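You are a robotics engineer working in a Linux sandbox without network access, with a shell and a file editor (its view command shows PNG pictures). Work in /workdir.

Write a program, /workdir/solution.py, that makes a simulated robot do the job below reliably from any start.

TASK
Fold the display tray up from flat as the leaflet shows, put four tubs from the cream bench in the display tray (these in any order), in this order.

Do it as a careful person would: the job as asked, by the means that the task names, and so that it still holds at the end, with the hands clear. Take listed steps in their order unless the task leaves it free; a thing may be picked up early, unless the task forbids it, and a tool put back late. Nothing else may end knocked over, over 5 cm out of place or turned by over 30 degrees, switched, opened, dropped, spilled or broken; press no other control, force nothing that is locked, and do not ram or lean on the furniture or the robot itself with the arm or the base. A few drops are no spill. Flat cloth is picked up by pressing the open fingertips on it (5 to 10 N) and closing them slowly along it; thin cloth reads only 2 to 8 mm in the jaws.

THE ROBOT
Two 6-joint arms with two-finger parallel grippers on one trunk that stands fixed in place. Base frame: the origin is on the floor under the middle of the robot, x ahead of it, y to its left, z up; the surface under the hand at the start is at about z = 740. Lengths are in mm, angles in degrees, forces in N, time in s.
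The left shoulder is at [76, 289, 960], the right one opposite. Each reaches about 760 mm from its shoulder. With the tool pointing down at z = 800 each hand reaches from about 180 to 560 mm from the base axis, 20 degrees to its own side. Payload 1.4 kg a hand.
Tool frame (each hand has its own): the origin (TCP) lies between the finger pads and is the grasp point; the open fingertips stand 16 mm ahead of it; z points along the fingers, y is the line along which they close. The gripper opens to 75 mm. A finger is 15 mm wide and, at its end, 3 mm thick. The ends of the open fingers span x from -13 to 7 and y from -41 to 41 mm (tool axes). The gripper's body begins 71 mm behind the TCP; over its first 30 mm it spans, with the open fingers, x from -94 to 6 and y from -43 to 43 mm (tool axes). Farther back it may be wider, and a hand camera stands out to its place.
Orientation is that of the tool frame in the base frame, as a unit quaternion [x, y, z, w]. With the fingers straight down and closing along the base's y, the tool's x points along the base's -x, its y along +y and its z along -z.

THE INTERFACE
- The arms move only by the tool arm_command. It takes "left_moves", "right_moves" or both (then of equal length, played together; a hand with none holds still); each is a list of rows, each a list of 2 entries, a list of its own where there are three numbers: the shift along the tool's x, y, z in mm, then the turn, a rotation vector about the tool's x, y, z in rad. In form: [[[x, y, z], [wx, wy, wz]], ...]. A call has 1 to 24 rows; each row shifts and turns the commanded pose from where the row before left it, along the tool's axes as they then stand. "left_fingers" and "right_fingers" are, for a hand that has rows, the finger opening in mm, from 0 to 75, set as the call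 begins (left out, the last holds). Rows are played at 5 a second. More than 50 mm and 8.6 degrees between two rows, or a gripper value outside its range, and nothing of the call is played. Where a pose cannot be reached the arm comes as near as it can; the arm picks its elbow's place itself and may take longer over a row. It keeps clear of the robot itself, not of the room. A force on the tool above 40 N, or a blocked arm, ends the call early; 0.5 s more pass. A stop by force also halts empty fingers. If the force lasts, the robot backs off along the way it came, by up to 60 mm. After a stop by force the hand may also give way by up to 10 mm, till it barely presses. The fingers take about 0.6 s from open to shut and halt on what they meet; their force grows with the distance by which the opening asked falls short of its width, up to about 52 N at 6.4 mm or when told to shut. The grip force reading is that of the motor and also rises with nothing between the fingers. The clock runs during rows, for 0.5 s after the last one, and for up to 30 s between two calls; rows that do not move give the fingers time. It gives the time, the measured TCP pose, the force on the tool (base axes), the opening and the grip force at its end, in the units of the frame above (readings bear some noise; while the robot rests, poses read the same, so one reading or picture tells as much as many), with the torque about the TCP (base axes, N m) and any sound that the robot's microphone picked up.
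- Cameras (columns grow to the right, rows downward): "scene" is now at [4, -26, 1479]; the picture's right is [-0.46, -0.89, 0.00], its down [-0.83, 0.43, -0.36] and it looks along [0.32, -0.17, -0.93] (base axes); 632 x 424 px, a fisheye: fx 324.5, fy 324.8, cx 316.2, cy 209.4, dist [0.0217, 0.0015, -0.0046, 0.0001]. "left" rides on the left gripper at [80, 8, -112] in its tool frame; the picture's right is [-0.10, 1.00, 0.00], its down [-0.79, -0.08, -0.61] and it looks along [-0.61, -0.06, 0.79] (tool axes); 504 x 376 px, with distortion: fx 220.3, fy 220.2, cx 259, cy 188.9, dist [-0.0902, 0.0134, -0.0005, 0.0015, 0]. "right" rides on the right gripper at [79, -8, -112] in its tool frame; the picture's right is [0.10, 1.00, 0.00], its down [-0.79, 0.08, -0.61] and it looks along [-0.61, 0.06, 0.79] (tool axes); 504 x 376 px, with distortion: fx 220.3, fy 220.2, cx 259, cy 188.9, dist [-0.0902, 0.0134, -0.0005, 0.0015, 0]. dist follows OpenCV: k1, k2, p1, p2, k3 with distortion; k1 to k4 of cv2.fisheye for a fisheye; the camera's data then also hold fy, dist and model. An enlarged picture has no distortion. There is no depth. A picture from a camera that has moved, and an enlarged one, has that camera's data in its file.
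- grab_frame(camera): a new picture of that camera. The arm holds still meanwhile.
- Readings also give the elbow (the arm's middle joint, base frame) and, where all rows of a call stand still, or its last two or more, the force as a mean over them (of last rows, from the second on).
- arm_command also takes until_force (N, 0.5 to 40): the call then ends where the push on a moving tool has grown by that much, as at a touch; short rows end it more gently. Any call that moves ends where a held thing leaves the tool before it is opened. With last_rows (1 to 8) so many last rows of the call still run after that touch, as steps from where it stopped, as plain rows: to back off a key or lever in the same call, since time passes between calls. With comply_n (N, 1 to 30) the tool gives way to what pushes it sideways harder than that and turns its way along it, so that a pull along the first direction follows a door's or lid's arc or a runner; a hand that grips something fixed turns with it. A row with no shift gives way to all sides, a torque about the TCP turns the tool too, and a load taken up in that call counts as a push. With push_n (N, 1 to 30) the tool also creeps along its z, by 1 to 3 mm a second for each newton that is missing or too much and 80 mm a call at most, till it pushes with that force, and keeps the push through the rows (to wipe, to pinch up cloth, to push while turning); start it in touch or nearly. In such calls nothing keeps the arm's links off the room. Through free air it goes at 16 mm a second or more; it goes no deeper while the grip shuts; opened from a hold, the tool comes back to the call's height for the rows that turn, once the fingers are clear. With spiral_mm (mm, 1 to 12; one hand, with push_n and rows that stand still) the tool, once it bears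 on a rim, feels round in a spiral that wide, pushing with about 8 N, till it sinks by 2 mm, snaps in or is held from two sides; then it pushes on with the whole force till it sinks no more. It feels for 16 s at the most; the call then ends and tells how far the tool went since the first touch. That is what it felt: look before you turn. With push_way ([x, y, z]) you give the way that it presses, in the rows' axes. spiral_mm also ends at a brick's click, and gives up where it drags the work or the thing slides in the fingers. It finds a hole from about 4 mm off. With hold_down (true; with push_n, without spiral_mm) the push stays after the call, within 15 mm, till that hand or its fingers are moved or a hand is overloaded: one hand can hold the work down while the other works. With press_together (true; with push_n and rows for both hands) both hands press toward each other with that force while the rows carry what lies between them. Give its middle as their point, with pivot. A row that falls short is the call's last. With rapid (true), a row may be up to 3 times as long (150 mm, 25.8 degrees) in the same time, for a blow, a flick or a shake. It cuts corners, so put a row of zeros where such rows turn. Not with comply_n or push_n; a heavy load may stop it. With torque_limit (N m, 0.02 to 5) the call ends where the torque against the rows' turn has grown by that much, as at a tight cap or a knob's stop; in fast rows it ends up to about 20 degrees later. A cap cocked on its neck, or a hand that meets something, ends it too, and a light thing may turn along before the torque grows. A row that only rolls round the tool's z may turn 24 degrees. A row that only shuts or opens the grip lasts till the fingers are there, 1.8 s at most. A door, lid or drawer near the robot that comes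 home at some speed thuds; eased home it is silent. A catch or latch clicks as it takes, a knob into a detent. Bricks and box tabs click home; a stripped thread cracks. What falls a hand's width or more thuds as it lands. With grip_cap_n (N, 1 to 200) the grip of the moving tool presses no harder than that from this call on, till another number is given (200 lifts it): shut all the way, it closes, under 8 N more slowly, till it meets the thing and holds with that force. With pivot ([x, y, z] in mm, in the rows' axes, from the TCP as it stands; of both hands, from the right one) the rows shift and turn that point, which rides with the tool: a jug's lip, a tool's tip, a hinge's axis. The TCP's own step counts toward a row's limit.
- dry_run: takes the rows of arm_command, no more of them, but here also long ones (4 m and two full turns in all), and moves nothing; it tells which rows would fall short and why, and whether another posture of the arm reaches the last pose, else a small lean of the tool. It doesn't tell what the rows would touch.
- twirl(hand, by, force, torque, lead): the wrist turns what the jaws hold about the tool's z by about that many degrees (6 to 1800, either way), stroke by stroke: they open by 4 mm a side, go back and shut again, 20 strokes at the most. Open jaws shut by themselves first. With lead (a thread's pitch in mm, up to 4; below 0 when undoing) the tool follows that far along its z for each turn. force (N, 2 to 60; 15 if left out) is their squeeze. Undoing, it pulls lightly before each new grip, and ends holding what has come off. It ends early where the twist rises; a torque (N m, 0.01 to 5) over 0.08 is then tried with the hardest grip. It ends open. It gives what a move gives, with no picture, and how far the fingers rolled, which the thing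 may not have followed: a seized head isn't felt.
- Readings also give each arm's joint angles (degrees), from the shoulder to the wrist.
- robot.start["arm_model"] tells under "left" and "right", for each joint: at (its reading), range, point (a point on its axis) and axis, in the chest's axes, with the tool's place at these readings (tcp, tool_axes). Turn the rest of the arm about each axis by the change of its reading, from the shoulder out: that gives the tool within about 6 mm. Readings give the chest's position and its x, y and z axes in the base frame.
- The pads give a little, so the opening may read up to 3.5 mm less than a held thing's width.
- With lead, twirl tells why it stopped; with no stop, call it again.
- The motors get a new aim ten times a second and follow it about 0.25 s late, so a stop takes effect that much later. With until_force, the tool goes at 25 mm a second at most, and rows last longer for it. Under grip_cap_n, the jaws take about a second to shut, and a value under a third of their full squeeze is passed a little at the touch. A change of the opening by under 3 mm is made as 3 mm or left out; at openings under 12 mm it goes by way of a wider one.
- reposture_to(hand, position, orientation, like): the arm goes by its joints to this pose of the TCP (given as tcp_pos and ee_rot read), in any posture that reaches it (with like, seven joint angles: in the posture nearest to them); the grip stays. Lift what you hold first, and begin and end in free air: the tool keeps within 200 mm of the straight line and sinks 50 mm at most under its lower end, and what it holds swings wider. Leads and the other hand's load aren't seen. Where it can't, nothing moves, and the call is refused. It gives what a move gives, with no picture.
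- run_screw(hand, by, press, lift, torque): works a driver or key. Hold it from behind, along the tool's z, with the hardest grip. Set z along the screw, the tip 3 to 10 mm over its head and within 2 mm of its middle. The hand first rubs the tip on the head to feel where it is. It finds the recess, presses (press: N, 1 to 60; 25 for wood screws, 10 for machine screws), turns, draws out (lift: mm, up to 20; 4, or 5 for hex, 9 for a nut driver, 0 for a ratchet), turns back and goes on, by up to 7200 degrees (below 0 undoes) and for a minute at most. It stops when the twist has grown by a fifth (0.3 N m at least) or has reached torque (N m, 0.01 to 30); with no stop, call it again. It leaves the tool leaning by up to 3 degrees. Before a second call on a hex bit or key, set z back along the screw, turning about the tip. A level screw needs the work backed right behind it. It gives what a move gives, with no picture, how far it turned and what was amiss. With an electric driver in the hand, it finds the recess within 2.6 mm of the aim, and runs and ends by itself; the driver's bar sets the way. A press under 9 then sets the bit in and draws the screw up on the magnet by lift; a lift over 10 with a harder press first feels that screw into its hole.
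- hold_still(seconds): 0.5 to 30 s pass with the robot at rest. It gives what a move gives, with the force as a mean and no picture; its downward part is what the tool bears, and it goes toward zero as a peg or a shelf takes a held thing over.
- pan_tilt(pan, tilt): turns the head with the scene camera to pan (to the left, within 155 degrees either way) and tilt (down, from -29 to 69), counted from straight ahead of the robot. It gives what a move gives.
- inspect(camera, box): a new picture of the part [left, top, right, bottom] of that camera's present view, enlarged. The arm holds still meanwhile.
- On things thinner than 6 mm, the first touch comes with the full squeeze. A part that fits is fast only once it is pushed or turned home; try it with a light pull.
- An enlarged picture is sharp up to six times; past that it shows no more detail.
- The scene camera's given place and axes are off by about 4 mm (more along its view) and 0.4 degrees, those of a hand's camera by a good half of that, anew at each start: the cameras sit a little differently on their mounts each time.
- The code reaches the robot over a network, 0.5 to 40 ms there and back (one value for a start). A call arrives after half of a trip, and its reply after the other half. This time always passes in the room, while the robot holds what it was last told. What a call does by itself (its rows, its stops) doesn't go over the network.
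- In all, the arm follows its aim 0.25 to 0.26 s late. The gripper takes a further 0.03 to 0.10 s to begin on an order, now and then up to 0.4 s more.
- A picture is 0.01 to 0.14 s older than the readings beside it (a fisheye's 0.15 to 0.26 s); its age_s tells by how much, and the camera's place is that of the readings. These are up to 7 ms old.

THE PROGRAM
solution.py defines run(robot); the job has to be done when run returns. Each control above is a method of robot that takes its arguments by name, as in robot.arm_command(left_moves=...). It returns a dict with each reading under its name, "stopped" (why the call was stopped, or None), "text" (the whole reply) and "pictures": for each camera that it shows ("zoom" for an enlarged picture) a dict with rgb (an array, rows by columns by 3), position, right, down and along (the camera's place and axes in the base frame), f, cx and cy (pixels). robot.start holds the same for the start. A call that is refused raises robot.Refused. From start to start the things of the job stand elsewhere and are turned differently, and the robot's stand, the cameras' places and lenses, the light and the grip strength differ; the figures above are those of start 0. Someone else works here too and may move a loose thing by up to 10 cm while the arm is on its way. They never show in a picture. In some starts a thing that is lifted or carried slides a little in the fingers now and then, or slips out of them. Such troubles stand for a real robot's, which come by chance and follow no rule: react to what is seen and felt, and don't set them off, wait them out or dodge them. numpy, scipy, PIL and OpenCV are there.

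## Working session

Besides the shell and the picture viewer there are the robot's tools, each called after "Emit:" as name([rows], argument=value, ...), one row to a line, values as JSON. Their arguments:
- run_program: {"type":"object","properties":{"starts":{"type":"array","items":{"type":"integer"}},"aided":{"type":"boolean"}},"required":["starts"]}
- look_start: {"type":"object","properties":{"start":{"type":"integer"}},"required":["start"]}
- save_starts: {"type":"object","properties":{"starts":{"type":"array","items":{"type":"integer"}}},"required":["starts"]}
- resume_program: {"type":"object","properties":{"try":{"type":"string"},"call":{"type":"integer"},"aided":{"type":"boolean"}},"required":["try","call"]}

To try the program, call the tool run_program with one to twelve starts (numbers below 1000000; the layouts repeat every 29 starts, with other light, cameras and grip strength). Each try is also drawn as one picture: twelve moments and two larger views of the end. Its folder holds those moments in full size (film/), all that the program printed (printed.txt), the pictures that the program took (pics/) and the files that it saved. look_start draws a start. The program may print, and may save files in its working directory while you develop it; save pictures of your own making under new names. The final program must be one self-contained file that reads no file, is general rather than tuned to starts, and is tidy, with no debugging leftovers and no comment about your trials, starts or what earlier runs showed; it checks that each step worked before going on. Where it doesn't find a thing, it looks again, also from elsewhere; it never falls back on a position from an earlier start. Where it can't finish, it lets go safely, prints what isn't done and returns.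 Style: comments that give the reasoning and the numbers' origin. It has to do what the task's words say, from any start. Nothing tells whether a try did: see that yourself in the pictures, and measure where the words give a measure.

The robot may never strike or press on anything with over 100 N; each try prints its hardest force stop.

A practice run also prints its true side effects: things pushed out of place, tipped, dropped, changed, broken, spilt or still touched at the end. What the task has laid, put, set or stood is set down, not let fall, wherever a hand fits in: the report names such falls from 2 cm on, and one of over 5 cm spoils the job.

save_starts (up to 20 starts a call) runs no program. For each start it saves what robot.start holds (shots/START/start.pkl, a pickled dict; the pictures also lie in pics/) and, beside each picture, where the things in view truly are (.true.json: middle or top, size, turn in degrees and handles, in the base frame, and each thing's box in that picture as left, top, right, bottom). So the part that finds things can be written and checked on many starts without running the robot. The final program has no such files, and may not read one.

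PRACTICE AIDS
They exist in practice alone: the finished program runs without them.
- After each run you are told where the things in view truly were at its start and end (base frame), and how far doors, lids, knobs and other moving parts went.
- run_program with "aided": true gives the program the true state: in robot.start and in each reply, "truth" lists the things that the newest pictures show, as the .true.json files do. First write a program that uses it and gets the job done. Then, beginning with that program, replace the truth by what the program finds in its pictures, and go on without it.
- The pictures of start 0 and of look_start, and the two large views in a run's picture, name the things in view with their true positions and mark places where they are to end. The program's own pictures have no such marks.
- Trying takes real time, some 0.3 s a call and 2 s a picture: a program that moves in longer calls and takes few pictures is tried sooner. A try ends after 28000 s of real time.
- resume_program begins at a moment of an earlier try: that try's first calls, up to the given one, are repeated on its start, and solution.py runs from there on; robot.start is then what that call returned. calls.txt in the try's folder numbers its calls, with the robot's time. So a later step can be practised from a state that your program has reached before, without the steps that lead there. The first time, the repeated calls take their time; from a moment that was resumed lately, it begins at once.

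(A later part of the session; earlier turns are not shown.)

```bash
cd /workdir && sed -n 420,777p fin/c_job.py
```

```text
            level = side.place_of(hands.pose(hand), 30)[2]
            hands.move({hand: finger((edge - 1.5, 0, level), (-max(press, 10), 0, -7)),
                        OTHER[hand]: self.pinning(side, outward=press / 2)}, step=5)
            # The finger bends unseen by 0.6 mm per N, so the arc is laid from where it reads.
            touch = np.clip(side.place_of(hands.pose(hand), 30)[0], edge - 11, edge + 2)
            pivot = np.array([touch - length, 0, level])
            # Briskly, since the tip creeps across the 3 mm edge as long as it is loaded.
            hands.move({hand: [finger(pivot + length * toward(a),
                                      min(a / 12, 1) * pull * toward(a + 90) - press * toward(a))
                               for a in np.linspace(0, 56, 9)]}, step=16)
            hands.move({hand: finger(pivot + (length + 18) * toward(46)),
                        OTHER[hand]: self.pinning(side)}, step=12)
            hands.move({hand: side.aim((edge, 0, length + 30), 15)})
            self.belief.set_hinge(name, 15, spread=12)
            if not self.lookout.tray_from(hand):
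                self.belief.see_tray(self.lookout.tray_close_up())

    def fold_side(self, hand):
        side = Side.facing(self.belief, hand)
        wall = ("wall", side.outward[1])
        ears = {way: ("ear", side.outward[1], way * side.along[0]) for way in (1, -1)}
        self.pin(hand, side)
        for _ in range(3):
            if wall not in self.folded:
                self.lift_edge(hand, side, wall, WALL_CREASE, WALL, press=13, pull=6)
                self.over_fold(hand, side)
                for ear in ears.values():
                    self.belief.set_hinge(ear, -37, spread=8)
                self.check(wall, hand, expected=84, least=76)
        if wall not in self.folded:
            raise Interrupted("the long wall does not stay up")
        for way, ear in 3 * list(ears.items()):
            if ear not in self.folded:
                self.fold_ear(hand, side, way)
                self.stand_wall(hand, side)
                self.check(ear, hand, expected=85, least=72)
        self.unpin(hand, side)

    def check(self, name, hand, expected, least):
        self.belief.set_hinge(name, expected)
        angle = self.lookout.angle_of(name, hand, 30, 112)
        if angle is not None and angle > least:
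            self.folded.add(name)

    def over_fold(self, hand, side):
        """A crease rests at 0.6 times (its peak less 15 degrees): 161 leave the wall upright."""
        hands, pivot, peak = self.hands, np.array([WALL_CREASE, 0, CARD / 2]), 161

        def at(angle, force):
            # The slanting fingers first scoop up the edge; from 80 degrees their tips push the face.
            scoop = WALL * toward(angle) - 15 * toward(60) + 6 * toward(-30)
            push = 37 * toward(angle) + 4 * toward(angle - 90)
            share = np.clip((angle - 55) / 25, 0, 1)
            return side.aim(pivot + scoop + (push - scoop) * share, 30, force=force * toward(angle + 90))

        hands.shut(hand)
        hands.move({hand: [side.aim((145, 0, 75), 30), side.aim((138, 0, 10), 30)]})
        # The crease takes 5.5 N here. From 144 degrees the ears meet the end flaps and have to
        # bend back, which takes up to 22 N.
        hands.move({hand: [at(25, 0), *(at(a, 5.5) for a in range(30, 141, 10)), at(148, 12), at(157, 22)]},
                   step=8)
        angle = 157
        for _ in range(4):
            u, _, z = side.place_of(hands.pose(hand)) - pivot
            missing = peak - np.degrees(np.arctan2(z, u)) % 360
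            if missing < 1.2:
                break
            angle += min(0.7 * missing, 4)
            hands.move({hand: at(angle, 22 + 1.1 * (angle - 157))}, step=4)
        hands.move({hand: [*(at(a, 0) for a in range(150, 79, -10)), side.aim((125, 0, 90), 30)]}, step=12)

    def fold_ear(self, hand, side, way):
        """Sweeps the far (1) or near (-1) ear from bent back to 150 degrees; it rests near 85."""
        def at(angle, height=15, force=0):
            def by_angle(*values):
                return np.interp(angle, (0, 90, 150), values)

            c, _, s = toward(angle)
            radius, crease = by_angle(52, 54, 47), by_angle(90, 85, 78)
            # The fingers meet the ear's top edge, 33 mm above their tips, and so ahead of them.
            # Leaning back gives reach for the far ear, and for the near one it stands the
            # fingers' slanting side upright, which would else ride up over the ear.
            if way > 0:
                back, lead = far_lean, 3 + 33 * np.tan(np.radians(far_lean))
            else:
                back, lead = np.interp(angle, (20, 70), (0, 20)), np.interp(angle, (20, 70), (28, 13))
            lead *= np.interp(angle, (-80, -10), (0, 1))
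            return side.aim((crease - radius * s, way * (EAR_CREASE + radius * c + lead), height),
                            by_angle(20, 12, 8), back - side.stretch, force * np.array([-c, -way * s, 0]))

        # Past 44 degrees of lean the hand's camera would meet the bench.
        for far_lean in range(20, 45, 3):
            if self.hands.reaches(hand, [at(angle, force=1.5) for angle in range(-20, 81, 20)], 4):
                break
        self.hands.move({hand: [at(-80, 90), at(-80)]}, fingers={hand: 0})
        self.hands.move({hand: [at(angle, force=1.5) for angle in range(-70, 151, 10)]}, step=12)
        self.hands.move({hand: [at(130), at(120, 50), at(120, 95)]}, step=15)

    def stand_wall(self, hand, side):
        """Folding an ear drags its wall outward; a push to just past upright undoes that."""
        self.hands.move({hand: [side.aim((125, 0, 95), 25), side.aim((115, 0, 30), 25)]})
        self.hands.move({hand: side.aim((86, 0, 30), 25, force=(-4, 0, 0))}, step=8)
        self.hands.move({hand: [side.aim((112, 0, 32), 25), side.aim((135, 0, 100), 25)]}, step=20)
        self.belief.set_hinge(("wall", side.outward[1]), 84, spread=2)

    def fold_end(self, hand):
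        side = Side.facing(self.belief, hand)
        end = side.outward[0]
        self.ends_begun.add(end)
        self.pin(hand, side)
        heard = self.hands.clicks
        try:
            if self.belief.hinge("outer", end) < 80:
                if self.belief.hinge("top", end) < 25:
                    self.lift_edge(hand, side, ("outer", end), END_CREASE, FLAP, press=6, pull=2.5)
                    self.raise_end(hand, side)
                    self.bend_end(hand, side)
                else:
                    self.raise_bent_end(hand, side)
                self.roll_over(hand, side)
                self.tuck(hand, side)
            self.press_home(hand, side)
        finally:
            self.clicks[end] += self.hands.clicks - heard
        self.unpin(hand, side)

    def raise_end(self, hand, side):
        """Scoops up the whole end flap, as a long wall, till it stands against the ears."""
        pivot = np.array([END_CREASE, 0, CARD / 2])

        def at(angle, force):
            scoop = FLAP * toward(angle) - 12 * toward(65) + 6 * toward(-25)
            push = 78 * toward(angle) + 4 * toward(angle - 90)
            share = np.clip((angle - 55) / 25, 0, 1)
            return side.aim(pivot + scoop + (push - scoop) * share, np.interp(angle, (50, 90), (25, 50)),
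                            force=force * toward(angle + 90))

        self.hands.shut(hand)
        self.hands.move({hand: [side.aim((212, 0, 100), 25), side.aim((208, 0, 20), 25)]})
        self.hands.move({hand: [side.aim((202, 0, 6.5), 25), at(10, 0)]}, step=8)
        self.hands.move({hand: [at(angle, 2.5) for angle in np.linspace(15, 90, 12)]}, step=12)

    # An end is rolled with the fingers 40 mm apart and leaning outward by 50 degrees. The upper
    # one then lies on the inner wall, and the lower one keeps the outer wall from swinging out.

    def bend_end(self, hand, side):
        """The fingers part while the upper one keeps its spot on the flap and bends it inward."""
        fold = np.array([86, 0, WALL + CARD])
        arc = [side.aim(fold + 28 * toward(a) + 4 * toward(a - 90), 50, force=8 * toward(a + 90), offset=-20)
               for a in range(95, 146, 10)]
        self.hands.move({hand: arc}, step=38, fingers={hand: 40})

    @staticmethod
    def propping(side, angle, lean, opening):
        """The lower finger against the outer wall, when that stands at this angle."""
        place = [END_CREASE, 0, CARD / 2] + 38 * toward(angle) + 2 * toward(angle - 90)
        return side.aim(place, lean, force=5 * toward(angle + 90), offset=opening / 2)

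    def raise_bent_end(self, hand, side):
        """An end that has sprung back half rolled would only crumple under a push from above.

        So the wide open fingers straddle it, and the lower one stands the outer wall up."""
        outer = self.belief.hinge("outer", side.outward[0])
        beside = [END_CREASE, 0, CARD / 2] + WALL * toward(outer) + 10 * toward(-50)
        self.hands.move({hand: [side.aim(beside + up * toward(40), 50, offset=37.5) for up in (70, -8)]},
                        step=20, fingers={hand: 75})
        self.hands.move({hand: [self.propping(side, a, 50, 75) for a in np.linspace(outer, 89, 6)]}, step=6)
        for opening in (63, 51, 40):
            self.insist({hand: self.propping(side, 88, 50, opening)}, fingers={hand: opening})

    def roll_over(self, hand, side):
        """The hand rights itself about the lower fingertip, then sweeps the inner wall down.

        The fingers grip the card so well that a pinch at a wide angle would lock and pull
        the top strip open. So they close only as fast as the inner wall comes round."""
        self.insist({hand: self.propping(side, 88, 0, 40)})
        # The holder eases off, lest the two hands work against each other through the tray.
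        for opening, place, force in ((34, (61, 0, 25), (3, 0, -3)), (26, (68, 0, 17), (4, 0, -3))):
            self.insist({hand: side.aim(place, 0, force=force, offset=-opening / 2),
                         OTHER[hand]: self.pinning(side, 12)}, step=6, fingers={hand: opening})
            if side.place_of(self.hands.pose(hand))[2] > place[2] + 10:
                raise Interrupted("the inner wall has jammed on the ears")

    def insist(self, aims, **options):
        """Card that brushes both fingers counts as held, and its leaving them ends the call."""
        for _ in range(3):
            with suppress(Slipped):
                return self.hands.move(aims, **options)
        raise Interrupted("the end wall keeps slipping from the fingers")

    def tuck(self, hand, side):
        """Pinches the two walls together, then strokes down so that the tabs enter their slots."""
        hands = self.hands
        # Outer wall, ear and inner wall make 9.5 mm, and the grip grows by 8 N for each mm that
        # the opening falls short of that. 40 N drag the tabs over the base to their slots.
        self.insist({hand: [side.aim((84.5, 0, 17), 0)] * 5}, fingers={hand: 4.3})
        if not 6 < hands.opening(hand) < 12:
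            raise Interrupted("the end wall did not close over the ears")
        # At 15 N the outer finger slides down its wall, and the inner one takes its wall along.
        u, _, z = side.place_of(hands.pose(hand))
        hands.grip(hand, 7.6, rows=2)
        heard = hands.clicks
        for force in (12, 21):
            if hands.clicks < heard + 2:
                hands.move({hand: [side.aim((u, 0, z - 3), 0, force=(0, 0, -force))] * 2}, step=5)
        hands.move({hand: side.aim(side.place_of(hands.pose(hand)), 0)}, step=5)
        hands.grip(hand, 60)
        hands.move({hand: side.aim((84, 0, 100), 0)}, step=15)

    def press_home(self, hand, side):
        """10 N on the fold seat the tabs; with much more the fingertips slide off it."""
        hands = self.hands
        hands.shut(hand)
        hands.move({hand: [side.aim((83, 0, height), 0) for height in (90, 60)]}, step=15)
        hands.move({hand: [side.aim((83, 0, WALL + 4), 0, force=(0, 0, -f)) for f in (2, 6, 10, 10)]}, step=4)
        hands.move({hand: [side.aim((83, 0, 62), 0), side.aim((100, 0, 110), 5)]}, step=15)


# ---------------------------------------------------------------- the job

class Job:
    """Chooses each next step from what was last seen."""

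    # Tries allowed for each kind of step: two or three times as many as it needs.
    TRIES = {"calibrate": 3, "stand_aside": 12, "drag": 10, "fold_side": 6, "swivel": 5,
             "fold_end": 8, "stand_in_tray": 12}

    def __init__(self, robot):
        chest = np.array(robot.start["chest position"], float)
        arms = {hand: Arm(robot.start["arm_model"][hand], chest) for hand in HANDS}
        self.belief = belief = Belief(arms)
        self.hands = hands = Hands(robot, arms, belief)
        self.lookout = lookout = Lookout(robot, hands, belief)
        self.porter, self.folder = Porter(hands, lookout, belief), Folder(hands, lookout, belief)
        self.site, self.tries = None, Counter()

    def work(self):
        while True:
            self.lookout.survey(self.folder.ends_begun, self.folder.clicked(-1) and self.folder.clicked(1))
            step, *details = self.next_step()
            if step is None:
                return
            self.tries[step.__name__] += 1
            if self.tries[step.__name__] > self.TRIES[step.__name__]:
                raise Unfinished(f"{step.__name__} did not succeed")
            try:
                step(*details)
            except Interrupted as reason:
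                print(f"{step.__name__} was interrupted: {reason}")
                self.back_off()

    def end_locked(self, end):
        return self.folder.clicked(end) and self.belief.hinge("outer", end) > 80

    def tray_complete(self):
        return self.end_locked(-1) and self.end_locked(1)

    def side_folded(self, sy):
        return {("wall", sy), ("ear", sy, -1), ("ear", sy, 1)} <= self.folder.folded

    def next_step(self):
        belief, lookout, folder = self.belief, self.lookout, self.folder
        if self.site is None:
            return (self.calibrate,)
        if self.tray_complete():
            if len(lookout.filled) == 4:
                return (None,)
            return (self.stand_in_tray,)
        for tub in lookout.tubs:
            if self.room_at(tub[None])[0] < 0:
                return self.stand_aside, tub
        # The long walls face left and right at a yaw of 0, and the ends at 90 degrees.
        sides_done = self.side_folded(-1) and self.side_folded(1)
        turn = wrap((90 if sides_done else 0) - belief.yaw, 180)
        slack = 1.7 if folder.folded else 1  # once begun, the tray is not shifted for a trifle
        if norm(belief.centre - self.site) > 18 * slack or abs(turn) > 7 * slack:
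            return folder.swivel if folder.folded else folder.drag, self.site, turn
        for hand in HANDS:
            sx, sy, _ = Side.facing(belief, hand).outward
            if not sides_done and not self.side_folded(sy):
                return folder.fold_side, hand
            if sides_done and not self.end_locked(sx):
                return folder.fold_end, hand

    def calibrate(self):
        for hand in HANDS:
            self.hands.settle(hand)
        self.lookout.calibrate()
        self.site = self.choose_site()

    def choose_site(self):
        """Within the patch where both hands reach all their poses, the place with most room."""
        bench = self.lookout.bench
        places = grid((430, 0), 40, 5)
        # The base (88 mm) and the fingers at the flaps' ends (205 mm) need the bench under them.
        room = np.min([bench.to_edge(places) - 88, bench.to_leaflet(places) - 205,
                       *(bench.to_edge(places + [0, y]) - 10 for y in (-205, 205))], axis=0)
        return places[np.argmax(np.minimum(room, 35) - 0.3 * norm(places - (430, 0)))]

    def room_at(self, places):
        """How far tubs would be from what the turning blank and the folding hands sweep.

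        The blank reaches 205 mm from its middle and a hand at its ends 270; to these come a
        tub's radius and some 40 mm for the scatter of the slides."""
        beside = (np.abs(places - self.site) - [150, 335]).max(1)
        return np.minimum(distance_to_segment(places, self.belief.centre, self.site) - 275, beside)

    def stand_aside(self, tub):
        bench, places = self.lookout.bench, grid((400, 0), 520, 10)
        good = (self.room_at(places) > 15) & (bench.to_edge(places) > 45) & (bench.to_leaflet(places) > 70)
        for other in self.lookout.tubs:
            good &= (norm(places - other) > 100) | (other is tub)
        places = places[good]
        # Near by, and where a hand reaches it upright: 280 to 430 mm from its turret.
        reach = np.min([norm(places - arm.turret) for arm in self.hands.arms.values()], axis=0)
        cost = norm(places - tub) + 2 * np.maximum(np.abs(reach - 355) - 75, 0)
        self.porter.carry(tub, places[np.argsort(cost)[:60:6]], floor=0)

    def stand_in_tray(self):
        """The nearest tub goes first, and the far slots are filled before the near ones."""
        lookout = self.lookout
        if not lookout.tubs:
            raise Interrupted("no other tub is seen standing on the bench")
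        tub = min(lookout.tubs, key=lambda place: norm(place - self.belief.centre))
        self.porter.carry(tub, sorted(lookout.free, key=lambda slot: norm(slot - tub) - 1.5 * slot[0]), CARD)

    def back_off(self):
        """Lets go of whatever the fingers pinch and draws both hands up out of the work."""
        hands = self.hands
        for hand in sorted(HANDS, key=lambda hand: -hands.opening(hand)):
            for _ in range(3):
                try:
                    if 1 < hands.opening(hand) < 58:
                        hands.grip(hand, 60, rows=2)
                    p, R = hands.pose(hand)
                    if p[2] < BENCH + 130:
                        p = p - 20 * R[:, 2]
                        hands.move({hand: [Aim(p, R), Aim(on_bench(p[:2], 135), R)]}, step=15)
                    break
                except Interrupted:
                    continue
            hands.settle(hand)

    def report(self):
        """What is still to do."""
        left = [f"long wall {i} and its ears" for i, sy in ((1, -1), (2, 1)) if not self.side_folded(sy)]
        left += [f"end wall {i}" for i, end in ((1, -1), (2, 1)) if not self.end_locked(end)]
        return ", ".join(left + [f"{4 - len(self.lookout.filled)} of the tubs"])


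def run(robot):
    job = Job(robot)
    try:
        job.work()
        print("Done: the tray is folded and locked, and the four tubs stand in it.")
    except (Unfinished, Interrupted, robot.Refused) as reason:
        job.back_off()
        print(f"Stopped, because {reason}. Not done: {job.report()}.")
```

```bash
cd /workdir && cat mk.py && ls dev runs | head -120 && cat ends.sh && cat dev/hooks.py 2>/dev/null | head -150
```

```text
# python3 mk.py [final] [trace=a,b] [stop=step] [from=RUN:CALL] [exp=NAME]
import sys,base64
o=dict(a.split('=') if '=' in a else (a,1) for a in sys.argv[1:])
s=''.join(open(f'fin/{f}.py').read() for f in('a_base','b_motion','c_job'))
if 'final' not in o:
    blob=None
    if 'from' in o:blob=[base64.b64encode(open('runs/%s/%s.state'%tuple(x.split(':')),'rb').read()) for x in o['from'].split(',')]
    s+='\nTRACE=%r\nSTOP=%r\nBLOB=%r\n'%(o.get('trace','').split(','),o.get('stop'),blob)+open('dev/hooks.py').read()
    if 'exp' in o:s+=open(f'dev/{o["exp"]}.py').read()
compile(s,'s','exec');open('solution.py','w').write(s)
dev:
cam.py
core.py
e1.py
e10.py
e11.py
e12.py
e13.py
e14.py
e15.py
e16.py
e17.py
e2.py
e3.py
e4.py
e5.py
e6.py
e7.py
e8.py
e9.py
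est.py
flat.py
hooks.py
kin.py
lib0.py
lib1.py
steps.py
tubs.py

runs:
003_start5
004_start5
005_start5
006_start24
007_start24
008_start24
009_start24
010_start24
010_start27
011_start24
012_start24
013_start24
014_start24
015_start24
016_start24
017_start24
018_start24
018_start8
019_start3
020_start3
021_start3
022_start3
023_start3
024_start3
025_start3
026_start10
026_start3
027_start3
028_start3
029_start3
030_start3
031_start3
032_start3
033_start3
034_start3
035_start3
036_start3
037_start3
038_start3
039_start3
040_start3
041_start3
042_start3
043_start3
044_start3
045_start10
045_start3
046_start10
047_start10
048_start10
049_start10
050_start10
051_start0
051_start1
051_start17
051_start2
051_start4
051_start5
052_start0
053_start2
grep -E "bend_end|bent_end|roll_over|tuck|press_home .* [45][0-9]\.[0-9 ]?\] L|^!!" $1/log.txt | grep -v "w 0.0 .*XX" | grep -v -E "roll_over .* w 0.0" | sed -E 's/\([0-9]+,-?[0-9]+,74[0-9]\|-?[0-9]+\)//; s/ (bw|fw)=[0-9]+//g; s/ +/ /g' | awk '/SNAP/{sub(/ SNAP [0-9]+ [a-z_!]+/,"");printf " >>%s",$0;next}{printf "\n%s",$0}' | cut -c1-200


# ======== development hooks
import sys as _sys,pickle as _pk,time as _time,base64 as _b64,zlib as _zl
np.set_printoptions(precision=1,suppress=True,linewidth=200)
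_LOG=open('log.txt','w')
def log(*a): print(*a,file=_LOG,flush=True)
def print(*a,_p=print,**k):
    _p(*a,**k)
    if 'file' not in k: log('PRINT',*a)
class Count:
    def __init__(s,r,n=0):s.r=r;s.start=r.start;s.n=n;s.Refused=r.Refused;s.truth=[];s.t=0
    def __getattr__(s,k):
        f=getattr(s.r,k)
        def g(**kw):
            s.n+=1;r=f(**kw);s.t=r.get('t',s.t)
            if r.get('pictures'):s.truth=r.get('truth',[])
            if k=='reposture_to':log('reposture',kw['hand'],np.array(r[kw['hand']+'_tcp_pos'])-kw['position'],r['stopped'])
            return r
        return g
def _caller():
    f=_sys._getframe(2)
    while f.f_code.co_name in('play','move','swing','grip','_play','from_hand','insist','shut'):f=f.f_back
    return f.f_code.co_name
def _truth(tubs=False):
    T=JOB.hands.robot.truth;t=[t for t in T if t['name']=='display tray']
    s=' '.join('%s=%.0f'%(''.join(w[0] for w in t['name'][13:].split()),t['now']) for t in sorted(T,key=lambda t:t['name']) if abs(t.get('now',0))>1.6)
    if t:s='(%.0f,%.0f,%.0f|%.0f%s) '%(*t[0]['centre'],wrap(t[0]['yaw'],180),' tilt %s'%t[0]['tilt'] if t[0]['tilt'] else '')+s
    if tubs:s+=' tubs '+' '.join('(%.0f,%.0f,%.0f%s)'%(*t['centre'],' T%s'%t['tilt'] if t['tilt'] else '') for t in T if t['name']=='tub')
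    return s
_IMS=[]
def _snap(tag,cam='scene',P=None,half=130):
    L=JOB.lookout;b=JOB.belief
    if P is None:P=on_bench(b.centre,30)
    pic=L.close_up(P,half) if cam=='scene' else L.picture(cam)
    im=cv2.resize(pic['rgb'],(300,300),interpolation=cv2.INTER_AREA)[...,::-1].copy();cv2.putText(im,tag,(4,16),0,.5,(0,0,255),2);_IMS.append(im)
    k=(len(_IMS)-1)//20;I=_IMS[20*k:];I=I+[I[0]*0]*(-len(I)%5)
    cv2.imwrite('mont%d.png'%k,np.vstack([np.hstack(I[i:i+5]) for i in range(0,len(I),5)]))
    log('   SNAP',len(_IMS)-1,tag,_truth())
QUIET={'park','calibrate','tray_from','tubs_from','angle_of'}
_count=Counter()
def _play(self,paths,*a,_old=Hands.play,**kw):
    name=_caller();_count[name]+=1
    try:_old(self,paths,*a,**kw)
    except Interrupted as e:
        log('!!',name,e,[l for l in self.reply['text'].split('\n') if 'reach' in l or 'left the' in l]);_line(self,paths,name);_snap('!!'+name);raise
    if name not in QUIET:_line(self,paths,name)
    if name in TRACE:
        h=list(paths)[0];S=Side.facing(self.belief,h);_snap(name,P=S.point(60,0,30),half=110)
def _line(self,paths,name):
    for h in paths:
        S=Side.facing(self.belief,h);A=S.axes;p,R=self.reading(h);z=A.T@self.pose(h)[1][:,2]
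        heard=[l for l in self.reply['text'].split('\n') if l.startswith('heard')]
        log('%4d %5.0f %-11s'%(self.robot.n,self.robot.t,name),h[0],S.place_of(self.pose(h)),'L',np.degrees(np.arcsin([-z[0],z[1]])).round().astype(int),'e',A.T@(p-self.meant[h][0]),'F',(A.T@self.reply[h+'_ft_force']).round().astype(int),'w',self.opening(h),self.reply[h+'_grip_force'],*heard)
Hands.play=_play
def _see(self,pic,hand=None,*a,_old=Belief.see_tray,**k):
    self.quality=(0,0);r=_old(self,pic,hand,*a,**k)
    log('   see',hand or 'scene',bool(r),'q %.2f m %.0f'%self.quality,self.centre,'%.1f'%wrap(self.yaw,180),np.degrees(self.tray[3:]).round().astype(int) if self.tray[3:].max()>.01 else '','| T',_truth());return r
Belief.see_tray=_see
def _tips(self,*a,_old=Belief.see_fingertips):
    r=_old(self,*a)
    if not r:log('   no tips',a[1])
    return r
Belief.see_fingertips=_tips
def _angle(self,name,*a,_old=Lookout.angle_of):
    r=_old(self,name,*a);log('   angle',name,r and round(r),'| T',_truth());return r
Lookout.angle_of=_angle
def _tubs(self,hand,around,_old=Lookout.tubs_from):
    r=_old(self,hand,around);log('   tubs',hand,around,'->',*r,'| T',_truth(True).split('tubs')[1]);return r
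Lookout.tubs_from=_tubs
def _locate(self,complete,_old=Lookout.locate_tubs):
    _old(self,complete);log('   found',*self.tubs,'filled',len(self.filled),'| T',_truth(True).split('tubs')[1])
Lookout.locate_tubs=_locate
def _parts(j):return dict(job=j,belief=j.belief,hands=j.hands,lookout=j.lookout,folder=j.folder,porter=j.porter)
def _save(j,name):
    skip=('robot','belief','hands','lookout','folder','porter','arms','bench','scene','reply')
    d={k:{a:v for a,v in o.__dict__.items() if a not in skip} for k,o in _parts(j).items()}
    d['reply']={k:v for k,v in j.hands.reply.items() if k not in('pictures','truth')};d['start']=j.hands.robot.model
    d['scene']={**j.lookout.scene,'rgb':np.zeros(j.lookout.scene['rgb'].shape,'u1')};B=j.lookout.bench;d['bench']=(B.edge.round().astype('i2'),B.leaflet.round().astype('i2'));d['n']=j.hands.robot.n
    open('%d.state'%d['n'],'wb').write(_zl.compress(_pk.dumps(d)))
def _next(self,_old=Job.next_step):
    _save(self,'');r=_old(self)
    log('STEP',self.hands.robot.n,'t %.0f'%self.hands.robot.t,'real %.0f'%(_time.time()-_T0),r[0] and r[0].__name__,*r[1:],'site',self.site)
    if r[0] and r[0].__name__==STOP:raise SystemExit
    return r
Job.next_step=_next
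def _init(self,robot,_old=Job.__init__):
    global JOB;JOB=self
    if not BLOB:robot.model={k:robot.start[k] for k in('arm_model','chest position')};return _old(self,robot)
    d=min((_pk.loads(_zl.decompress(_b64.b64decode(b))) for b in BLOB),key=lambda d:abs(d['reply']['t']-robot.start.get('t',0))+norm(np.subtract(d['reply']['left_joint angles'],robot.start.get('left_joint angles',0))));robot.model=d['start'];robot.start={**d['reply'],**d['start']};robot.n=d['n'];_old(self,robot)
    for k,o in _parts(self).items():o.__dict__.update(d[k])
    L=self.lookout;L.scene=d['scene'];L.bench=B=BenchMap.__new__(BenchMap);B.edge,B.leaflet=(a.astype('f4') for a in d['bench']);B.view=TopView.__new__(TopView)
    self.tries.clear();self.folder.ends_begun=set(self.folder.ends_begun)
Job.__init__=_init
_run=run
def run(robot):
    global _T0;_T0=_time.time();robot=Count(robot)
    try:
        if 'experiment' in globals():experiment(Job(robot))
        else:_run(robot)
    except SystemExit:pass
    log('END t %.0f real %.0f'%(robot.t,_time.time()-_T0))
```

```bash
cd /workdir && sh ends.sh runs/053_start2 | head -60; cat dev/e17.py; grep -n "tuck" runs/051_start1/log.txt runs/051_start4/log.txt runs/049_start10/log.txt | cut -c1-190 | head -60
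```

```text
 251 385 bend_end r [74.6 -2.9 52.5] L [50 0] e [-5.3 -1.5 7.7] F [3 0 7] w 40.3 1.8 >> lbe=108 lfe=106 liw=12 low=92 lwt=41 rbe=82 rfe=84
 253 387 roll_over r [65.1 -2.8 48.3] L [ 2 -1] e [ 9.3 -3.4 6.7] F [ 7 -3 12] w 39.6 0.0 >> lbe=112 lfe=110 liw=15 low=92 lwt=78 rbe=82 rfe=84
 255 389 roll_over r [78.7 -1.6 22.7] L [ 0 -1] e [-10. -0.6 1.3] F [-3 0 5] w 33.7 1.6 >> lbe=95 lfe=95 liw=42 low=91 lwt=100 rbe=82 rfe=84
 257 390 roll_over r [81.8 -1.7 15.9] L [0 0] e [-13. -0.3 2.6] F [-2 -3 7] w 26.3 2.3 >> lbe=93 lfe=93 liw=56 low=91 lwt=100 rbe=82 rfe=84
 259 392 tuck r [84.1 -2.1 18.4] L [ 0 -1] e [-0.3 -1.9 1.4] F [-2 7 1] w 8.5 40.7 >> lbe=90 lfe=90 liw=109 low=90 lwt=71 rbe=82 rfe=84
 261 392 tuck r [84.1 -2.1 18.4] L [ 0 -1] e [-0.3 -1.9 1.4] F [-2 6 3] w 8.5 41.0 >> lbe=90 lfe=90 liw=109 low=90 lwt=71 rbe=82 rfe=84
 263 394 tuck r [85.1 -3.3 15. ] L [ 0 -1] e [-3.2 -2.1 9.8] F [-1 4 21] w 8.5 41.2 >> lbe=90 lfe=90 liw=109 low=90 lwt=71 rbe=82 rfe=84
 265 395 tuck r [86.4 -5.2 12.4] L [-1 -1] e [-5.3 -3. 14.7] F [ 2 -1 28] w 8.5 41.2 >> lbe=90 lfe=90 liw=108 low=90 lwt=72 rbe=82 rfe=84
 267 396 tuck r [83.8 -2.8 17. ] L [1 1] e [-2.4 2.3 4.7] F [-2 6 7] w 8.5 41.1 >> lbe=90 lfe=90 liw=108 low=90 lwt=72 rbe=82 rfe=84
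 269 398 tuck r [83.6 -4.5 14.3] L [1 0] e [-2.5 0.7 2. ] F [ 3 -7 0] w 60.3 0.0 >> lbe=90 lfe=90 liw=105 low=90 lwt=74 rbe=82 rfe=84
 271 400 tuck r [80.7 1.9 97.7] L [1 0] e [-3.2 1.8 -2.2] F [ 0 2 -2] w 60.3 0.0 >> lbe=90 lfe=90 liw=104 low=90 lwt=75 rbe=82 rfe=84
 274 402 press_home r [80.9 -1.8 59.6] L [ 0 -1] e [-2. -1.7 -0.4] F [0 0 2] w 0.0 39.7
 275 404 press_home r [81.2 -0.1 49. ] L [0 0] e [-4.9 0.2 5.8] F [-2 4 16] w 0.0 39.8 heard: click, click
 310 453 bend_end l [76.3 -2.3 52.3] L [50 -1] e [-3.9 -1. 6.9] F [ 4 -3 8] w 40.3 3.3 >> lbe=90 liw=92 low=89 lwt=87 rbe=90 rfe=90 riw=12 row=90 rwt=46
 312 456 roll_over l [66.9 -1. 41.1] L [0 0] e [11. -1.9 -0.3] F [ 8 -5 0] w 40.3 2.6 >> lbe=90 liw=92 low=89 lwt=87 rbe=90 rfe=90 riw=10 row=90 rwt=99
 314 458 roll_over l [78. -0.5 24.2] L [0 0] e [-10.9 0.2 2.6] F [-2 -2 5] w 34.8 0.9 >> lbe=90 liw=92 low=89 lwt=87 rbe=90 rfe=90 riw=38 row=90 rwt=100
 316 459 roll_over l [82.4 -0.2 16.8] L [-1 0] e [-12.6 0.8 3.3] F [-4 -1 6] w 25.9 1.3 >> lbe=90 liw=92 low=89 lwt=87 rbe=90 rfe=90 riw=56 row=90 rwt=100
 318 460 tuck l [84.4 -1.3 18.8] L [0 0] e [-0.2 -1.2 1.9] F [ 3 -1 1] w 8.5 40.0 >> lbe=90 liw=92 low=89 lwt=87 rbe=90 rfe=90 riw=110 row=90 rwt=70
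 320 461 tuck l [84.4 -1.2 18.8] L [0 0] e [-0.2 -1.1 1.9] F [2 0 1] w 8.5 40.1 >> lbe=90 liw=92 low=89 lwt=87 rbe=90 rfe=90 riw=110 row=90 rwt=70
 322 463 tuck l [86.3 -1.6 16. ] L [-1 0] e [-1.4 -1.4 10.6] F [ 3 -4 17] w 8.5 39.8 >> lbe=90 liw=92 low=89 lwt=87 rbe=90 rfe=90 riw=110 row=90 rwt=70
 324 464 tuck l [86.9 -2.9 13.8] L [-1 -1] e [-3.3 -2.4 16.1] F [ 3 -1 28] w 8.5 40.1 >> lbe=90 liw=92 low=89 lwt=87 rbe=90 rfe=90 riw=109 row=90 rwt=71
 326 465 tuck l [85.5 -1.9 18.1] L [0 0] e [-1.5 1. 4.4] F [-2 8 6] w 8.5 40.2 >> lbe=90 liw=92 low=89 lwt=87 rbe=90 rfe=90 riw=109 row=90 rwt=71
 328 467 tuck l [86.2 -2.8 17.6] L [0 0] e [-0.7 0.2 3.9] F [ 1 -1 0] w 59.9 0.2 >> lbe=90 liw=92 low=89 lwt=87 rbe=90 rfe=90 riw=109 row=90 rwt=70
 330 469 tuck l [80. 4.9 99.9] L [0 0] e [-3.9 4.8 -0.1] F [ 0 0 -2] w 59.9 0.1 >> lbe=90 liw=92 low=89 lwt=87 rfe=90 riw=109 row=90 rwt=70
 334 474 press_home l [81.3 0.9 51.1] L [0 0] e [-4.1 0.4 8. ] F [ 2 -3 14] w 0.0 44.1
 349 497 raise_bent_end l [90.7 -2. 57.6] L [50 -1] e [-2.4 -1.9 1.7] F [1 0 3] w 74.7 0.0 >> lbe=90 liw=92 low=89 lwt=87 rbe=86 rfe=86 riw=64 row=51 rwt=54
 351 499 raise_bent_end l [62. -0.7 71.4] L [51 0] e [ 2.7 1. -3.8] F [ 4 2 -2] w 74.7 1.3 >> lbe=90 liw=92 low=89 lwt=87 rbe=90 rfe=90 riw=64 row=90 rwt=54
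 353 500 raise_bent_end l [66.5 -0.5 63. ] L [50 0] e [ 2.5 1.1 -7.3] F [ 2 -4 2] w 62.9 0.7 >> lbe=90 liw=92 low=89 lwt=87 rbe=90 rfe=90 riw=64 row=90 rwt=54
 355 501 raise_bent_end l [70.8 -0.3 59.5] L [50 0] e [ 3. 1.3 -6.1] F [ 3 -5 2] w 51.1 0.8 >> lbe=90 liw=92 low=89 lwt=87 rbe=90 rfe=90 riw=64 row=90 rwt=54
 357 502 raise_bent_end l [73.7 0.2 56.5] L [50 0] e [ 2.2 1.7 -4.8] F [ 2 -2 2] w 40.0 0.5 >> lbe=90 liw=92 low=89 lwt=87 rbe=90 rfe=90 riw=63 row=90 rwt=54
 359 504 roll_over l [64.6 -0. 40.6] L [1 0] e [ 8.8 -0.9 -0.7] F [ 8 -6 -1] w 40.3 1.5 >> lbe=90 liw=92 low=89 lwt=87 rbe=90 rfe=90 riw=63 row=90 rwt=54
 361 506 roll_over l [82.4 -0.2 21.9] L [-1 0] e [-6.6 0.5 0.2] F [-1 -5 1] w 34.4 1.2 >> lbe=90 liw=92 low=89 lwt=87 rbe=89 rfe=89 riw=86 row=87 rwt=67
 363 507 roll_over l [87.1 0.3 14.4] L [-1 0] e [-8. 1.3 0.9] F [-3 1 3] w 26.6 1.5 >> lbe=90 liw=92 low=89 lwt=87 rbe=90 rfe=90 riw=91 row=89 rwt=78
 365 509 tuck l [84.4 0.7 15.5] L [0 0] e [-0.2 0.7 -1.5] F [-3 7 0] w 8.5 40.6 >> lbe=90 liw=92 low=89 lwt=87 rbe=90 rfe=90 riw=110 row=90 rwt=70
 367 511 tuck l [85. 0.2 14.8] L [0 0] e [ 0.4 0.2 -2.2] F [-4 7 1] w 8.5 40.2 >> lbe=90 liw=92 low=89 lwt=87 rbe=90 rfe=90 riw=110 row=90 rwt=70
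 369 512 tuck l [85.2 -0.6 11.8] L [-1 0] e [-2.5 -0.4 9.7] F [-1 3 18] w 8.5 40.5 >> lbe=90 liw=92 low=89 lwt=87 rbe=90 rfe=90 riw=110 row=90 rwt=70
 371 513 tuck l [86.3 -1.3 9.9] L [-1 -1] e [-3.9 -0.6 15.5] F [ 1 -1 26] w 8.5 40.6 >> lbe=90 liw=92 low=89 lwt=87 rbe=90 rfe=90 riw=109 row=90 rwt=71
 373 515 tuck l [84.7 -0.4 14.2] L [0 0] e [-1.6 0.9 4.4] F [-3 7 5] w 8.5 40.4 >> lbe=90 liw=92 low=89 lwt=87 rbe=90 rfe=90 riw=109 row=90 rwt=71
 375 516 tuck l [84.7 -0. 14.6] L [0 0] e [-1.6 1.2 4.8] F [ 0 -1 -1] w 60.3 0.1 >> lbe=90 liw=92 low=89 lwt=87 rbe=90 rfe=90 riw=108 row=90 rwt=70
 377 518 tuck l [80.9 2.7 99.7] L [0 0] e [-3. 2.6 -0.3] F [ 1 1 -2] w 60.3 0.1 >> lbe=90 liw=92 low=89 lwt=87 rfe=90 riw=108 row=90 rwt=70
 381 523 press_home l [80.9 1.7 51.2] L [0 0] e [-4.4 1.2 8.1] F [-2 5 18] w 0.0 42.9
 396 546 raise_bent_end l [92.8 -1.1 56. ] L [50 -1] e [ 0.2 -1. -0.3] F [0 0 2] w 75.1 0.1 >> lbe=90 liw=92 low=89 lwt=87 rbe=86 rfe=86 riw=64 row=52 rwt=54
 398 548 raise_bent_end l [61.7 0.4 71.6] L [51 0] e [ 2.4 2.1 -3.5] F [ 5 5 -1] w 75.1 0.0 >> lbe=90 liw=92 low=89 lwt=87 rbe=90 rfe=90 riw=64 row=90 rwt=54
 400 550 raise_bent_end l [66.8 0.1 63.6] L [50 0] e [ 2.9 1.7 -6.8] F [ 1 -4 3] w 63.3 0.3 >> lbe=90 liw=92 low=89 lwt=87 rbe=90 rfe=90 riw=64 row=90 rwt=54
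 402 550 raise_bent_end l [69.9 0.8 58.9] L [50 0] e [ 2.1 2.3 -6.8] F [ 1 -4 1] w 51.1 0.8 >> lbe=90 liw=92 low=89 lwt=87 rbe=90 rfe=90 riw=64 row=90 rwt=54
 404 552 raise_bent_end l [73.3 0.1 55.7] L [51 0] e [ 1.8 1.7 -5.6] F [1 0 2] w 40.3 0.7 >> lbe=90 liw=92 low=89 lwt=87 rbe=90 rfe=90 riw=64 row=90 rwt=54
 406 554 roll_over l [64.5 0.2 40.5] L [1 0] e [ 8.7 -0.7 -0.9] F [ 7 -5 -2] w 40.3 2.2 >> lbe=90 liw=92 low=89 lwt=87 rbe=90 rfe=90 riw=64 row=90 rwt=54
 408 556 roll_over l [82. -0.3 21.6] L [-1 0] e [-7.1 0.4 -0. ] F [-3 1 3] w 33.7 0.1 >> lbe=90 liw=92 low=89 lwt=87 rbe=90 rfe=90 riw=86 row=87 rwt=68
 410 557 roll_over l [86.3 0.1 14.4] L [-2 0] e [-8.8 1.1 0.8] F [-1 0 4] w 25.9 0.5 >> lbe=90 liw=92 low=89 lwt=87 rbe=90 rfe=90 riw=92 row=89 rwt=77
 412 558 tuck l [84.8 0.6 15.7] L [-1 0] e [ 0.1 0.5 -1.2] F [1 0 1] w 8.5 39.9 >> lbe=90 liw=92 low=89 lwt=87 rbe=90 rfe=90 riw=110 row=90 rwt=70
 414 560 tuck l [84.8 0.6 15.7] L [-1 0] e [ 0.1 0.5 -1.2] F [0 0 0] w 8.5 40.1 >> lbe=90 liw=92 low=89 lwt=87 rbe=90 rfe=90 riw=111 row=90 rwt=70
 416 561 tuck l [86.1 -0.4 11.8] L [-1 0] e [-2.1 -0.2 9.4] F [ 2 -3 18] w 8.5 39.5 >> lbe=90 liw=92 low=89 lwt=87 rbe=90 rfe=90 riw=111 row=90 rwt=70
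 418 562 tuck l [87.7 -2.1 9.4] L [-1 0] e [-2.8 -1.4 14.7] F [ 0 -1 28] w 8.5 39.5 >> lbe=90 liw=92 low=89 lwt=87 rbe=90 rfe=90 riw=110 row=90 rwt=70
 420 563 tuck l [85.7 -0.4 14. ] L [0 0] e [-2. 1.6 4.7] F [ 1 -3 4] w 8.5 40.0 >> lbe=90 liw=92 low=89 lwt=87 rbe=90 rfe=90 riw=110 row=90 rwt=70
 422 565 tuck l [86.1 -1.5 13.4] L [0 0] e [-1.6 0.5 4.1] F [0 1 0] w 59.6 0.0 >> lbe=90 liw=92 low=89 lwt=87 rbe=90 rfe=90 riw=108 row=90 rwt=70
 424 567 tuck l [79.9 1.2 98.8] L [0 0] e [-4.1 1.2 -1.1] F [ 0 2 -2] w 59.6 0.1 >> lbe=90 liw=92 low=89 lwt=87 rfe=90 riw=108 row=90 rwt=70
 428 571 press_home l [81.3 1. 52.6] L [0 0] e [-4.1 0.6 9.4] F [ 0 -1 17] w 0.0 44.1
 443 595 raise_bent_end l [91.5 -2.6 56. ] L [50 -1] e [-1.4 -2.4 -0. ] F [1 0 3] w 75.1 0.1 >> liw=92 low=89 lwt=87 rbe=86 rfe=86 riw=65 row=52 rwt=54
 445 597 raise_bent_end l [62.3 0.3 71.2] L [51 0] e [ 3. 2. -4.] F [ 4 5 -1] w 75.1 0.0 >> liw=92 low=89 lwt=87 rbe=90 rfe=90 riw=65 row=90 rwt=54
def run(robot):
    b=restore(robot,BLOB,NCALL)
    S=Side(b,'right');h=S.h;R=S.R(0);V=S.P(85,0,40)
    b.stay(h,**{h+'_fingers':0});b.go(**{h:S.pose([83,0,60],R)},step=15)
    for f in(2,6,12,20,28):
        b.go(**{h:S.pose([83,0,52],R,0,[0,0,-f])},step=4);S.show(h,'f%d'%f);log(b.last['text'][-200:].split('\n')[-1],[k for k in b.last if 'oun' in k]);b.snap('f%d'%f,V,(h,),60)
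    b.go(**{h:S.pose([83,0,90],R)},step=10);b.snap('rest',V,(h,'scene'),100);b.save('seated')
runs/051_start1/log.txt:207: 224   352 tuck        r [82.5  0.4 19.1] L [1 0] e [-1.7  0.3  2.3] F [-2  5  4] w 12.2 26.1
runs/051_start1/log.txt:208: 225   353 tuck        r [83.6  0.3 19. ] L [1 0] e [-0.7  0.2  2.2] F [0 3 2] w 9.8 9.0
runs/051_start1/log.txt:209: 226   354 tuck        r [84.8 -0.8 13.7] L [0 0] e [-1.9  1.   6.1] F [ 2  2 12] w 10.0 10.7
runs/051_start1/log.txt:210: 227   356 tuck        r [86.2 -1.9  4.6] L [-1  0] e [-4.9  1.8  5.2] F [ 2 -1 11] w 9.2 9.7 heard: click, click
runs/051_start1/log.txt:211: 228   357 tuck        r [86.2 -0.1  6.5] L [0 0] e [-0.1  1.7  2. ] F [-3  5  3] w 9.2 9.5
runs/051_start1/log.txt:212: 229   358 tuck        r [85.   0.   5.6] L [0 1] e [-1.2  1.8  1.2] F [ 2 -4  1] w 60.4 0.1
runs/051_start1/log.txt:213: 230   360 tuck        r [83.1  0.3 79.3] L [0 0] e [-0.9  0.2 -0.7] F [ 0  0 -2] w 60.4 0.0
runs/051_start1/log.txt:257: 272   421 tuck        l [83.1  1.3 19.5] L [0 3] e [-1.2  1.4  2.5] F [ 2 -1  1] w 12.3 23.3
runs/051_start1/log.txt:258: 273   422 tuck        l [83.6  1.1 19.5] L [0 3] e [-0.8  1.2  2.5] F [0 6 3] w 11.8 9.3
runs/051_start1/log.txt:259: 274   424 tuck        l [85.   0.7 15.4] L [0 3] e [-1.7  1.3  7.3] F [ 3  2 13] w 12.2 10.4
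runs/051_start1/log.txt:260: 275   425 tuck        l [85.9  0.4  5.6] L [-1  3] e [-4.5  1.7  5.7] F [ 2 -3 11] w 11.8 9.0
runs/051_start1/log.txt:261: 276   426 tuck        l [86.2  1.9  6.7] L [0 3] e [0.2 1.4 1. ] F [ 4 -8  0] w 10.0 7.8
runs/051_start1/log.txt:262: 277   427 tuck        l [84.6  2.4  6.5] L [0 3] e [-1.3  1.9  0.8] F [-3  5 -1] w 60.0 0.0
runs/051_start1/log.txt:263: 278   429 tuck        l [83.3  1.2 80.8] L [0 3] e [-0.6  1.2  0.8] F [-1  0 -2] w 60.0 0.0
runs/051_start1/log.txt:290: 305   469 tuck        l [85.9  0.2 18.2] L [0 2] e [1.3 0.2 1.2] F [-1  2 -1] w 8.7 31.1
runs/051_start1/log.txt:291: 306   470 tuck        l [85.9  0.2 18.2] L [0 3] e [1.3 0.2 1.2] F [-1  3  0] w 8.7 30.4
runs/051_start1/log.txt:292: 307   472 tuck        l [88.4  0.  14.6] L [0 3] e [-1.1  0.7  7.8] F [ 2 -4 16] w 8.7 30.6
runs/051_start1/log.txt:293: 308   473 tuck        l [88.9 -0.7 13.3] L [-1  2] e [-4.2  1.  14.7] F [-1 -1 25] w 8.7 31.1
runs/051_start1/log.txt:294: 309   474 tuck        l [88.3  0.8 16.9] L [0 2] e [-0.5  1.5  3.7] F [-2 -1  1] w 8.7 31.2
runs/051_start1/log.txt:295: 310   475 tuck        l [90.1 -0.7 16.1] L [0 2] e [1.3 0.1 2.9] F [-2  4  1] w 59.7 0.0
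runs/051_start1/log.txt:296: 311   477 tuck        l [82.5  4.  80.6] L [0 3] e [-1.3  4.   0.6] F [ 0  1 -2] w 59.7 0.1
runs/051_start4/log.txt:210: 229   356 tuck        r [81.4 -2.7 18.7] L [1 2] e [-2.8 -2.5  1.7] F [ 2 -2  4] w 17.9 26.8
runs/051_start4/log.txt:211: 230   357 tuck        r [81.8 -2.4 18.6] L [1 2] e [-2.4 -2.2  1.6] F [ 4 -7  2] w 18.2 12.9
runs/051_start4/log.txt:212: 231   358 tuck        r [81.7 -3.9 16.2] L [0 1] e [-2.8 -3.3  8.8] F [ 3 -3 20] w 18.2 13.5
runs/051_start4/log.txt:213: 232   359 tuck        r [83.4 -6.3 13.1] L [0 1] e [-4.5 -5.1 13.8] F [ 1  2 30] w 18.2 14.2
runs/051_start4/log.txt:214: 233   361 tuck        r [80.8 -4.1 17.3] L [1 3] e [-2.2  2.1  4.1] F [1 6 8] w 18.2 12.5
runs/051_start4/log.txt:215: 234   362 tuck        r [79.1 -6.7 15.1] L [1 2] e [-4.1 -0.4  2. ] F [1 0 1] w 60.0 0.3
runs/051_start4/log.txt:216: 235   363 tuck        r [80.9  2.2 79.1] L [0 2] e [-2.9  2.2 -0.9] F [ 1 -1 -2] w 60.0 0.1
runs/051_start4/log.txt:243: 262   404 tuck        r [83.9 -2.7 17.1] L [0 1] e [-0.6 -2.7  0.1] F [ 3 -3  1] w 10.3 18.2
runs/051_start4/log.txt:244: 263   405 tuck        r [84.7 -2.7 16.9] L [0 1] e [ 0.1 -2.7 -0.1] F [ 2 -2 -1] w 9.1 11.6
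runs/051_start4/log.txt:245: 264   406 tuck        r [86.3 -3.5 13. ] L [-1  1] e [-0.7 -3.3  7.1] F [ 2 -3 18] w 9.1 12.4 heard: click, click
runs/051_start4/log.txt:246: 265   407 tuck        r [85.7 -2.7 15.1] L [0 2] e [-0.5  0.7  2. ] F [-2  7  4] w 9.1 12.8
runs/051_start4/log.txt:247: 266   408 tuck        r [86.  -3.4 13.6] L [0 2] e [-0.3 -0.   0.6] F [ 2 -5  0] w 60.0 0.0
runs/051_start4/log.txt:248: 267   410 tuck        r [82.2 -1.6 76.7] L [0 2] e [-1.8 -1.6 -3.3] F [ 0  0 -2] w 60.0 0.1
runs/051_start4/log.txt:283: 301   460 tuck        l [82.  -0.2 18.2] L [2 0] e [-2.  -0.2  1.4] F [ 4 -8  0] w 17.9 27.1
runs/051_start4/log.txt:284: 302   462 tuck        l [82.3 -0.2 18.3] L [2 0] e [-1.7 -0.2  1.5] F [ 1 -1  0] w 17.5 10.9
runs/051_start4/log.txt:285: 303   463 tuck        l [82.2 -2.  14.9] L [1 0] e [-3.4 -0.2  8. ] F [ 3 -1 17] w 17.5 11.2
runs/051_start4/log.txt:286: 304   464 tuck        l [83.7 -4.  11.2] L [ 1 -1] e [-5.9 -0.2 12.4] F [ 1  1 26] w 17.9 13.3
runs/051_start4/log.txt:287: 305   465 tuck        l [81.2 -2.  15.4] L [1 1] e [-2.1  1.9  4.5] F [-1  4  7] w 17.5 12.1
runs/051_start4/log.txt:288: 306   466 tuck        l [80.6 -3.6 14.2] L [1 0] e [-2.8  0.3  3.3] F [ 3 -3  2] w 60.0 0.4
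runs/051_start4/log.txt:289: 307   468 tuck        l [82.4 -0.5 79.6] L [1 0] e [-1.4 -0.6 -0.2] F [ 1 -1 -2] w 60.0 0.0
runs/051_start4/log.txt:316: 334   507 tuck        l [85.4 -2.6 17. ] L [0 0] e [ 1.  -2.5 -0.1] F [-3  6  2] w 8.7 29.0
runs/051_start4/log.txt:317: 335   509 tuck        l [85.4 -2.6 16.6] L [0 0] e [ 1.  -2.5 -0.4] F [ 4 -7  0] w 9.1 13.1
runs/051_start4/log.txt:318: 336   510 tuck        l [88.4 -2.7 12.9] L [0 0] e [-0.7 -0.7  7. ] F [-2  3 19] w 9.1 13.6 heard: click, click
runs/051_start4/log.txt:319: 337   511 tuck        l [87.8 -1.9 15.2] L [1 0] e [-0.4  0.8  2.3] F [-1  2  3] w 9.1 13.8
runs/051_start4/log.txt:320: 338   512 tuck        l [88.6 -2.1 14.6] L [1 0] e [0.5 0.6 1.7] F [ 0 -3  0] w 60.0 0.0
runs/051_start4/log.txt:321: 339   514 tuck        l [82.9 -1.1 78.7] L [0 0] e [-1.  -1.2 -1.2] F [ 0  0 -2] w 60.0 0.1
runs/049_start10/log.txt:28: 297   436 tuck        r [83.7 -0.4 20. ] L [1 0] e [-0.7 -0.3  3. ] F [3 0 2] w 11.2 16.9
runs/049_start10/log.txt:29:   SNAP 8 tuck (430,-10,741|-90) bw=86 fw=86 lbe=85 lfe=81 rbe=90 rfe=90 riw=108 row=90 rwt=69
runs/049_start10/log.txt:30: 299   438 tuck        r [85.3 -0.7 20. ] L [0 0] e [ 0.7 -0.6  3. ] F [2 1 1] w 9.2 11.8
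runs/049_start10/log.txt:31:   SNAP 9 tuck (430,-10,741|-90) bw=86 fw=86 lbe=85 lfe=81 rbe=90 rfe=90 riw=106 row=90 rwt=74
runs/049_start10/log.txt:32: 301   439 tuck        r [86.  -1.1 16.2] L [0 0] e [ 0.6 -2.8  7.7] F [ 2 -3 15] w 9.4 12.4 heard: click, click
runs/049_start10/log.txt:33:   SNAP 10 tuck (430,-10,741|-90) bw=87 fw=87 lbe=85 lfe=81 rbe=90 rfe=90 riw=99 row=90 rwt=81
runs/049_start10/log.txt:34: 303   440 tuck        r [86.6 -0.9  6.5] L [-1  0] e [-0.8 -4.9  8. ] F [ 1 -4 14] w 9.4 13.1
runs/049_start10/log.txt:35:   SNAP 11 tuck (430,-10,741|-90) bw=88 fw=88 lbe=85 lfe=81 rbe=90 rfe=90 riw=98 row=90 rwt=83
runs/049_start10/log.txt:36: 305   441 tuck        r [87.3 -1.1  8.3] L [0 0] e [ 0.6 -0.3  1.8] F [-3  7  0] w 9.2 12.4
runs/049_start10/log.txt:37:   SNAP 12 tuck (430,-10,741|-90) bw=88 fw=88 lbe=85 lfe=81 rbe=90 rfe=90 riw=98 row=90 rwt=83
runs/049_start10/log.txt:38: 307   442 tuck        r [86.3 -2.8  9.2] L [0 0] e [-0.4 -1.8  2.8] F [ 1 -5  0] w 59.8 0.0
runs/049_start10/log.txt:39:   SNAP 13 tuck (430,-10,741|-90) bw=88 fw=88 lbe=85 lfe=81 rbe=90 rfe=90 riw=97 row=89 rwt=82
runs/049_start10/log.txt:40: 309   444 tuck        r [83.4  1.1 80.2] L [0 0] e [-0.5  1.  -0. ] F [-1  1 -2] w 59.8 0.0
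```

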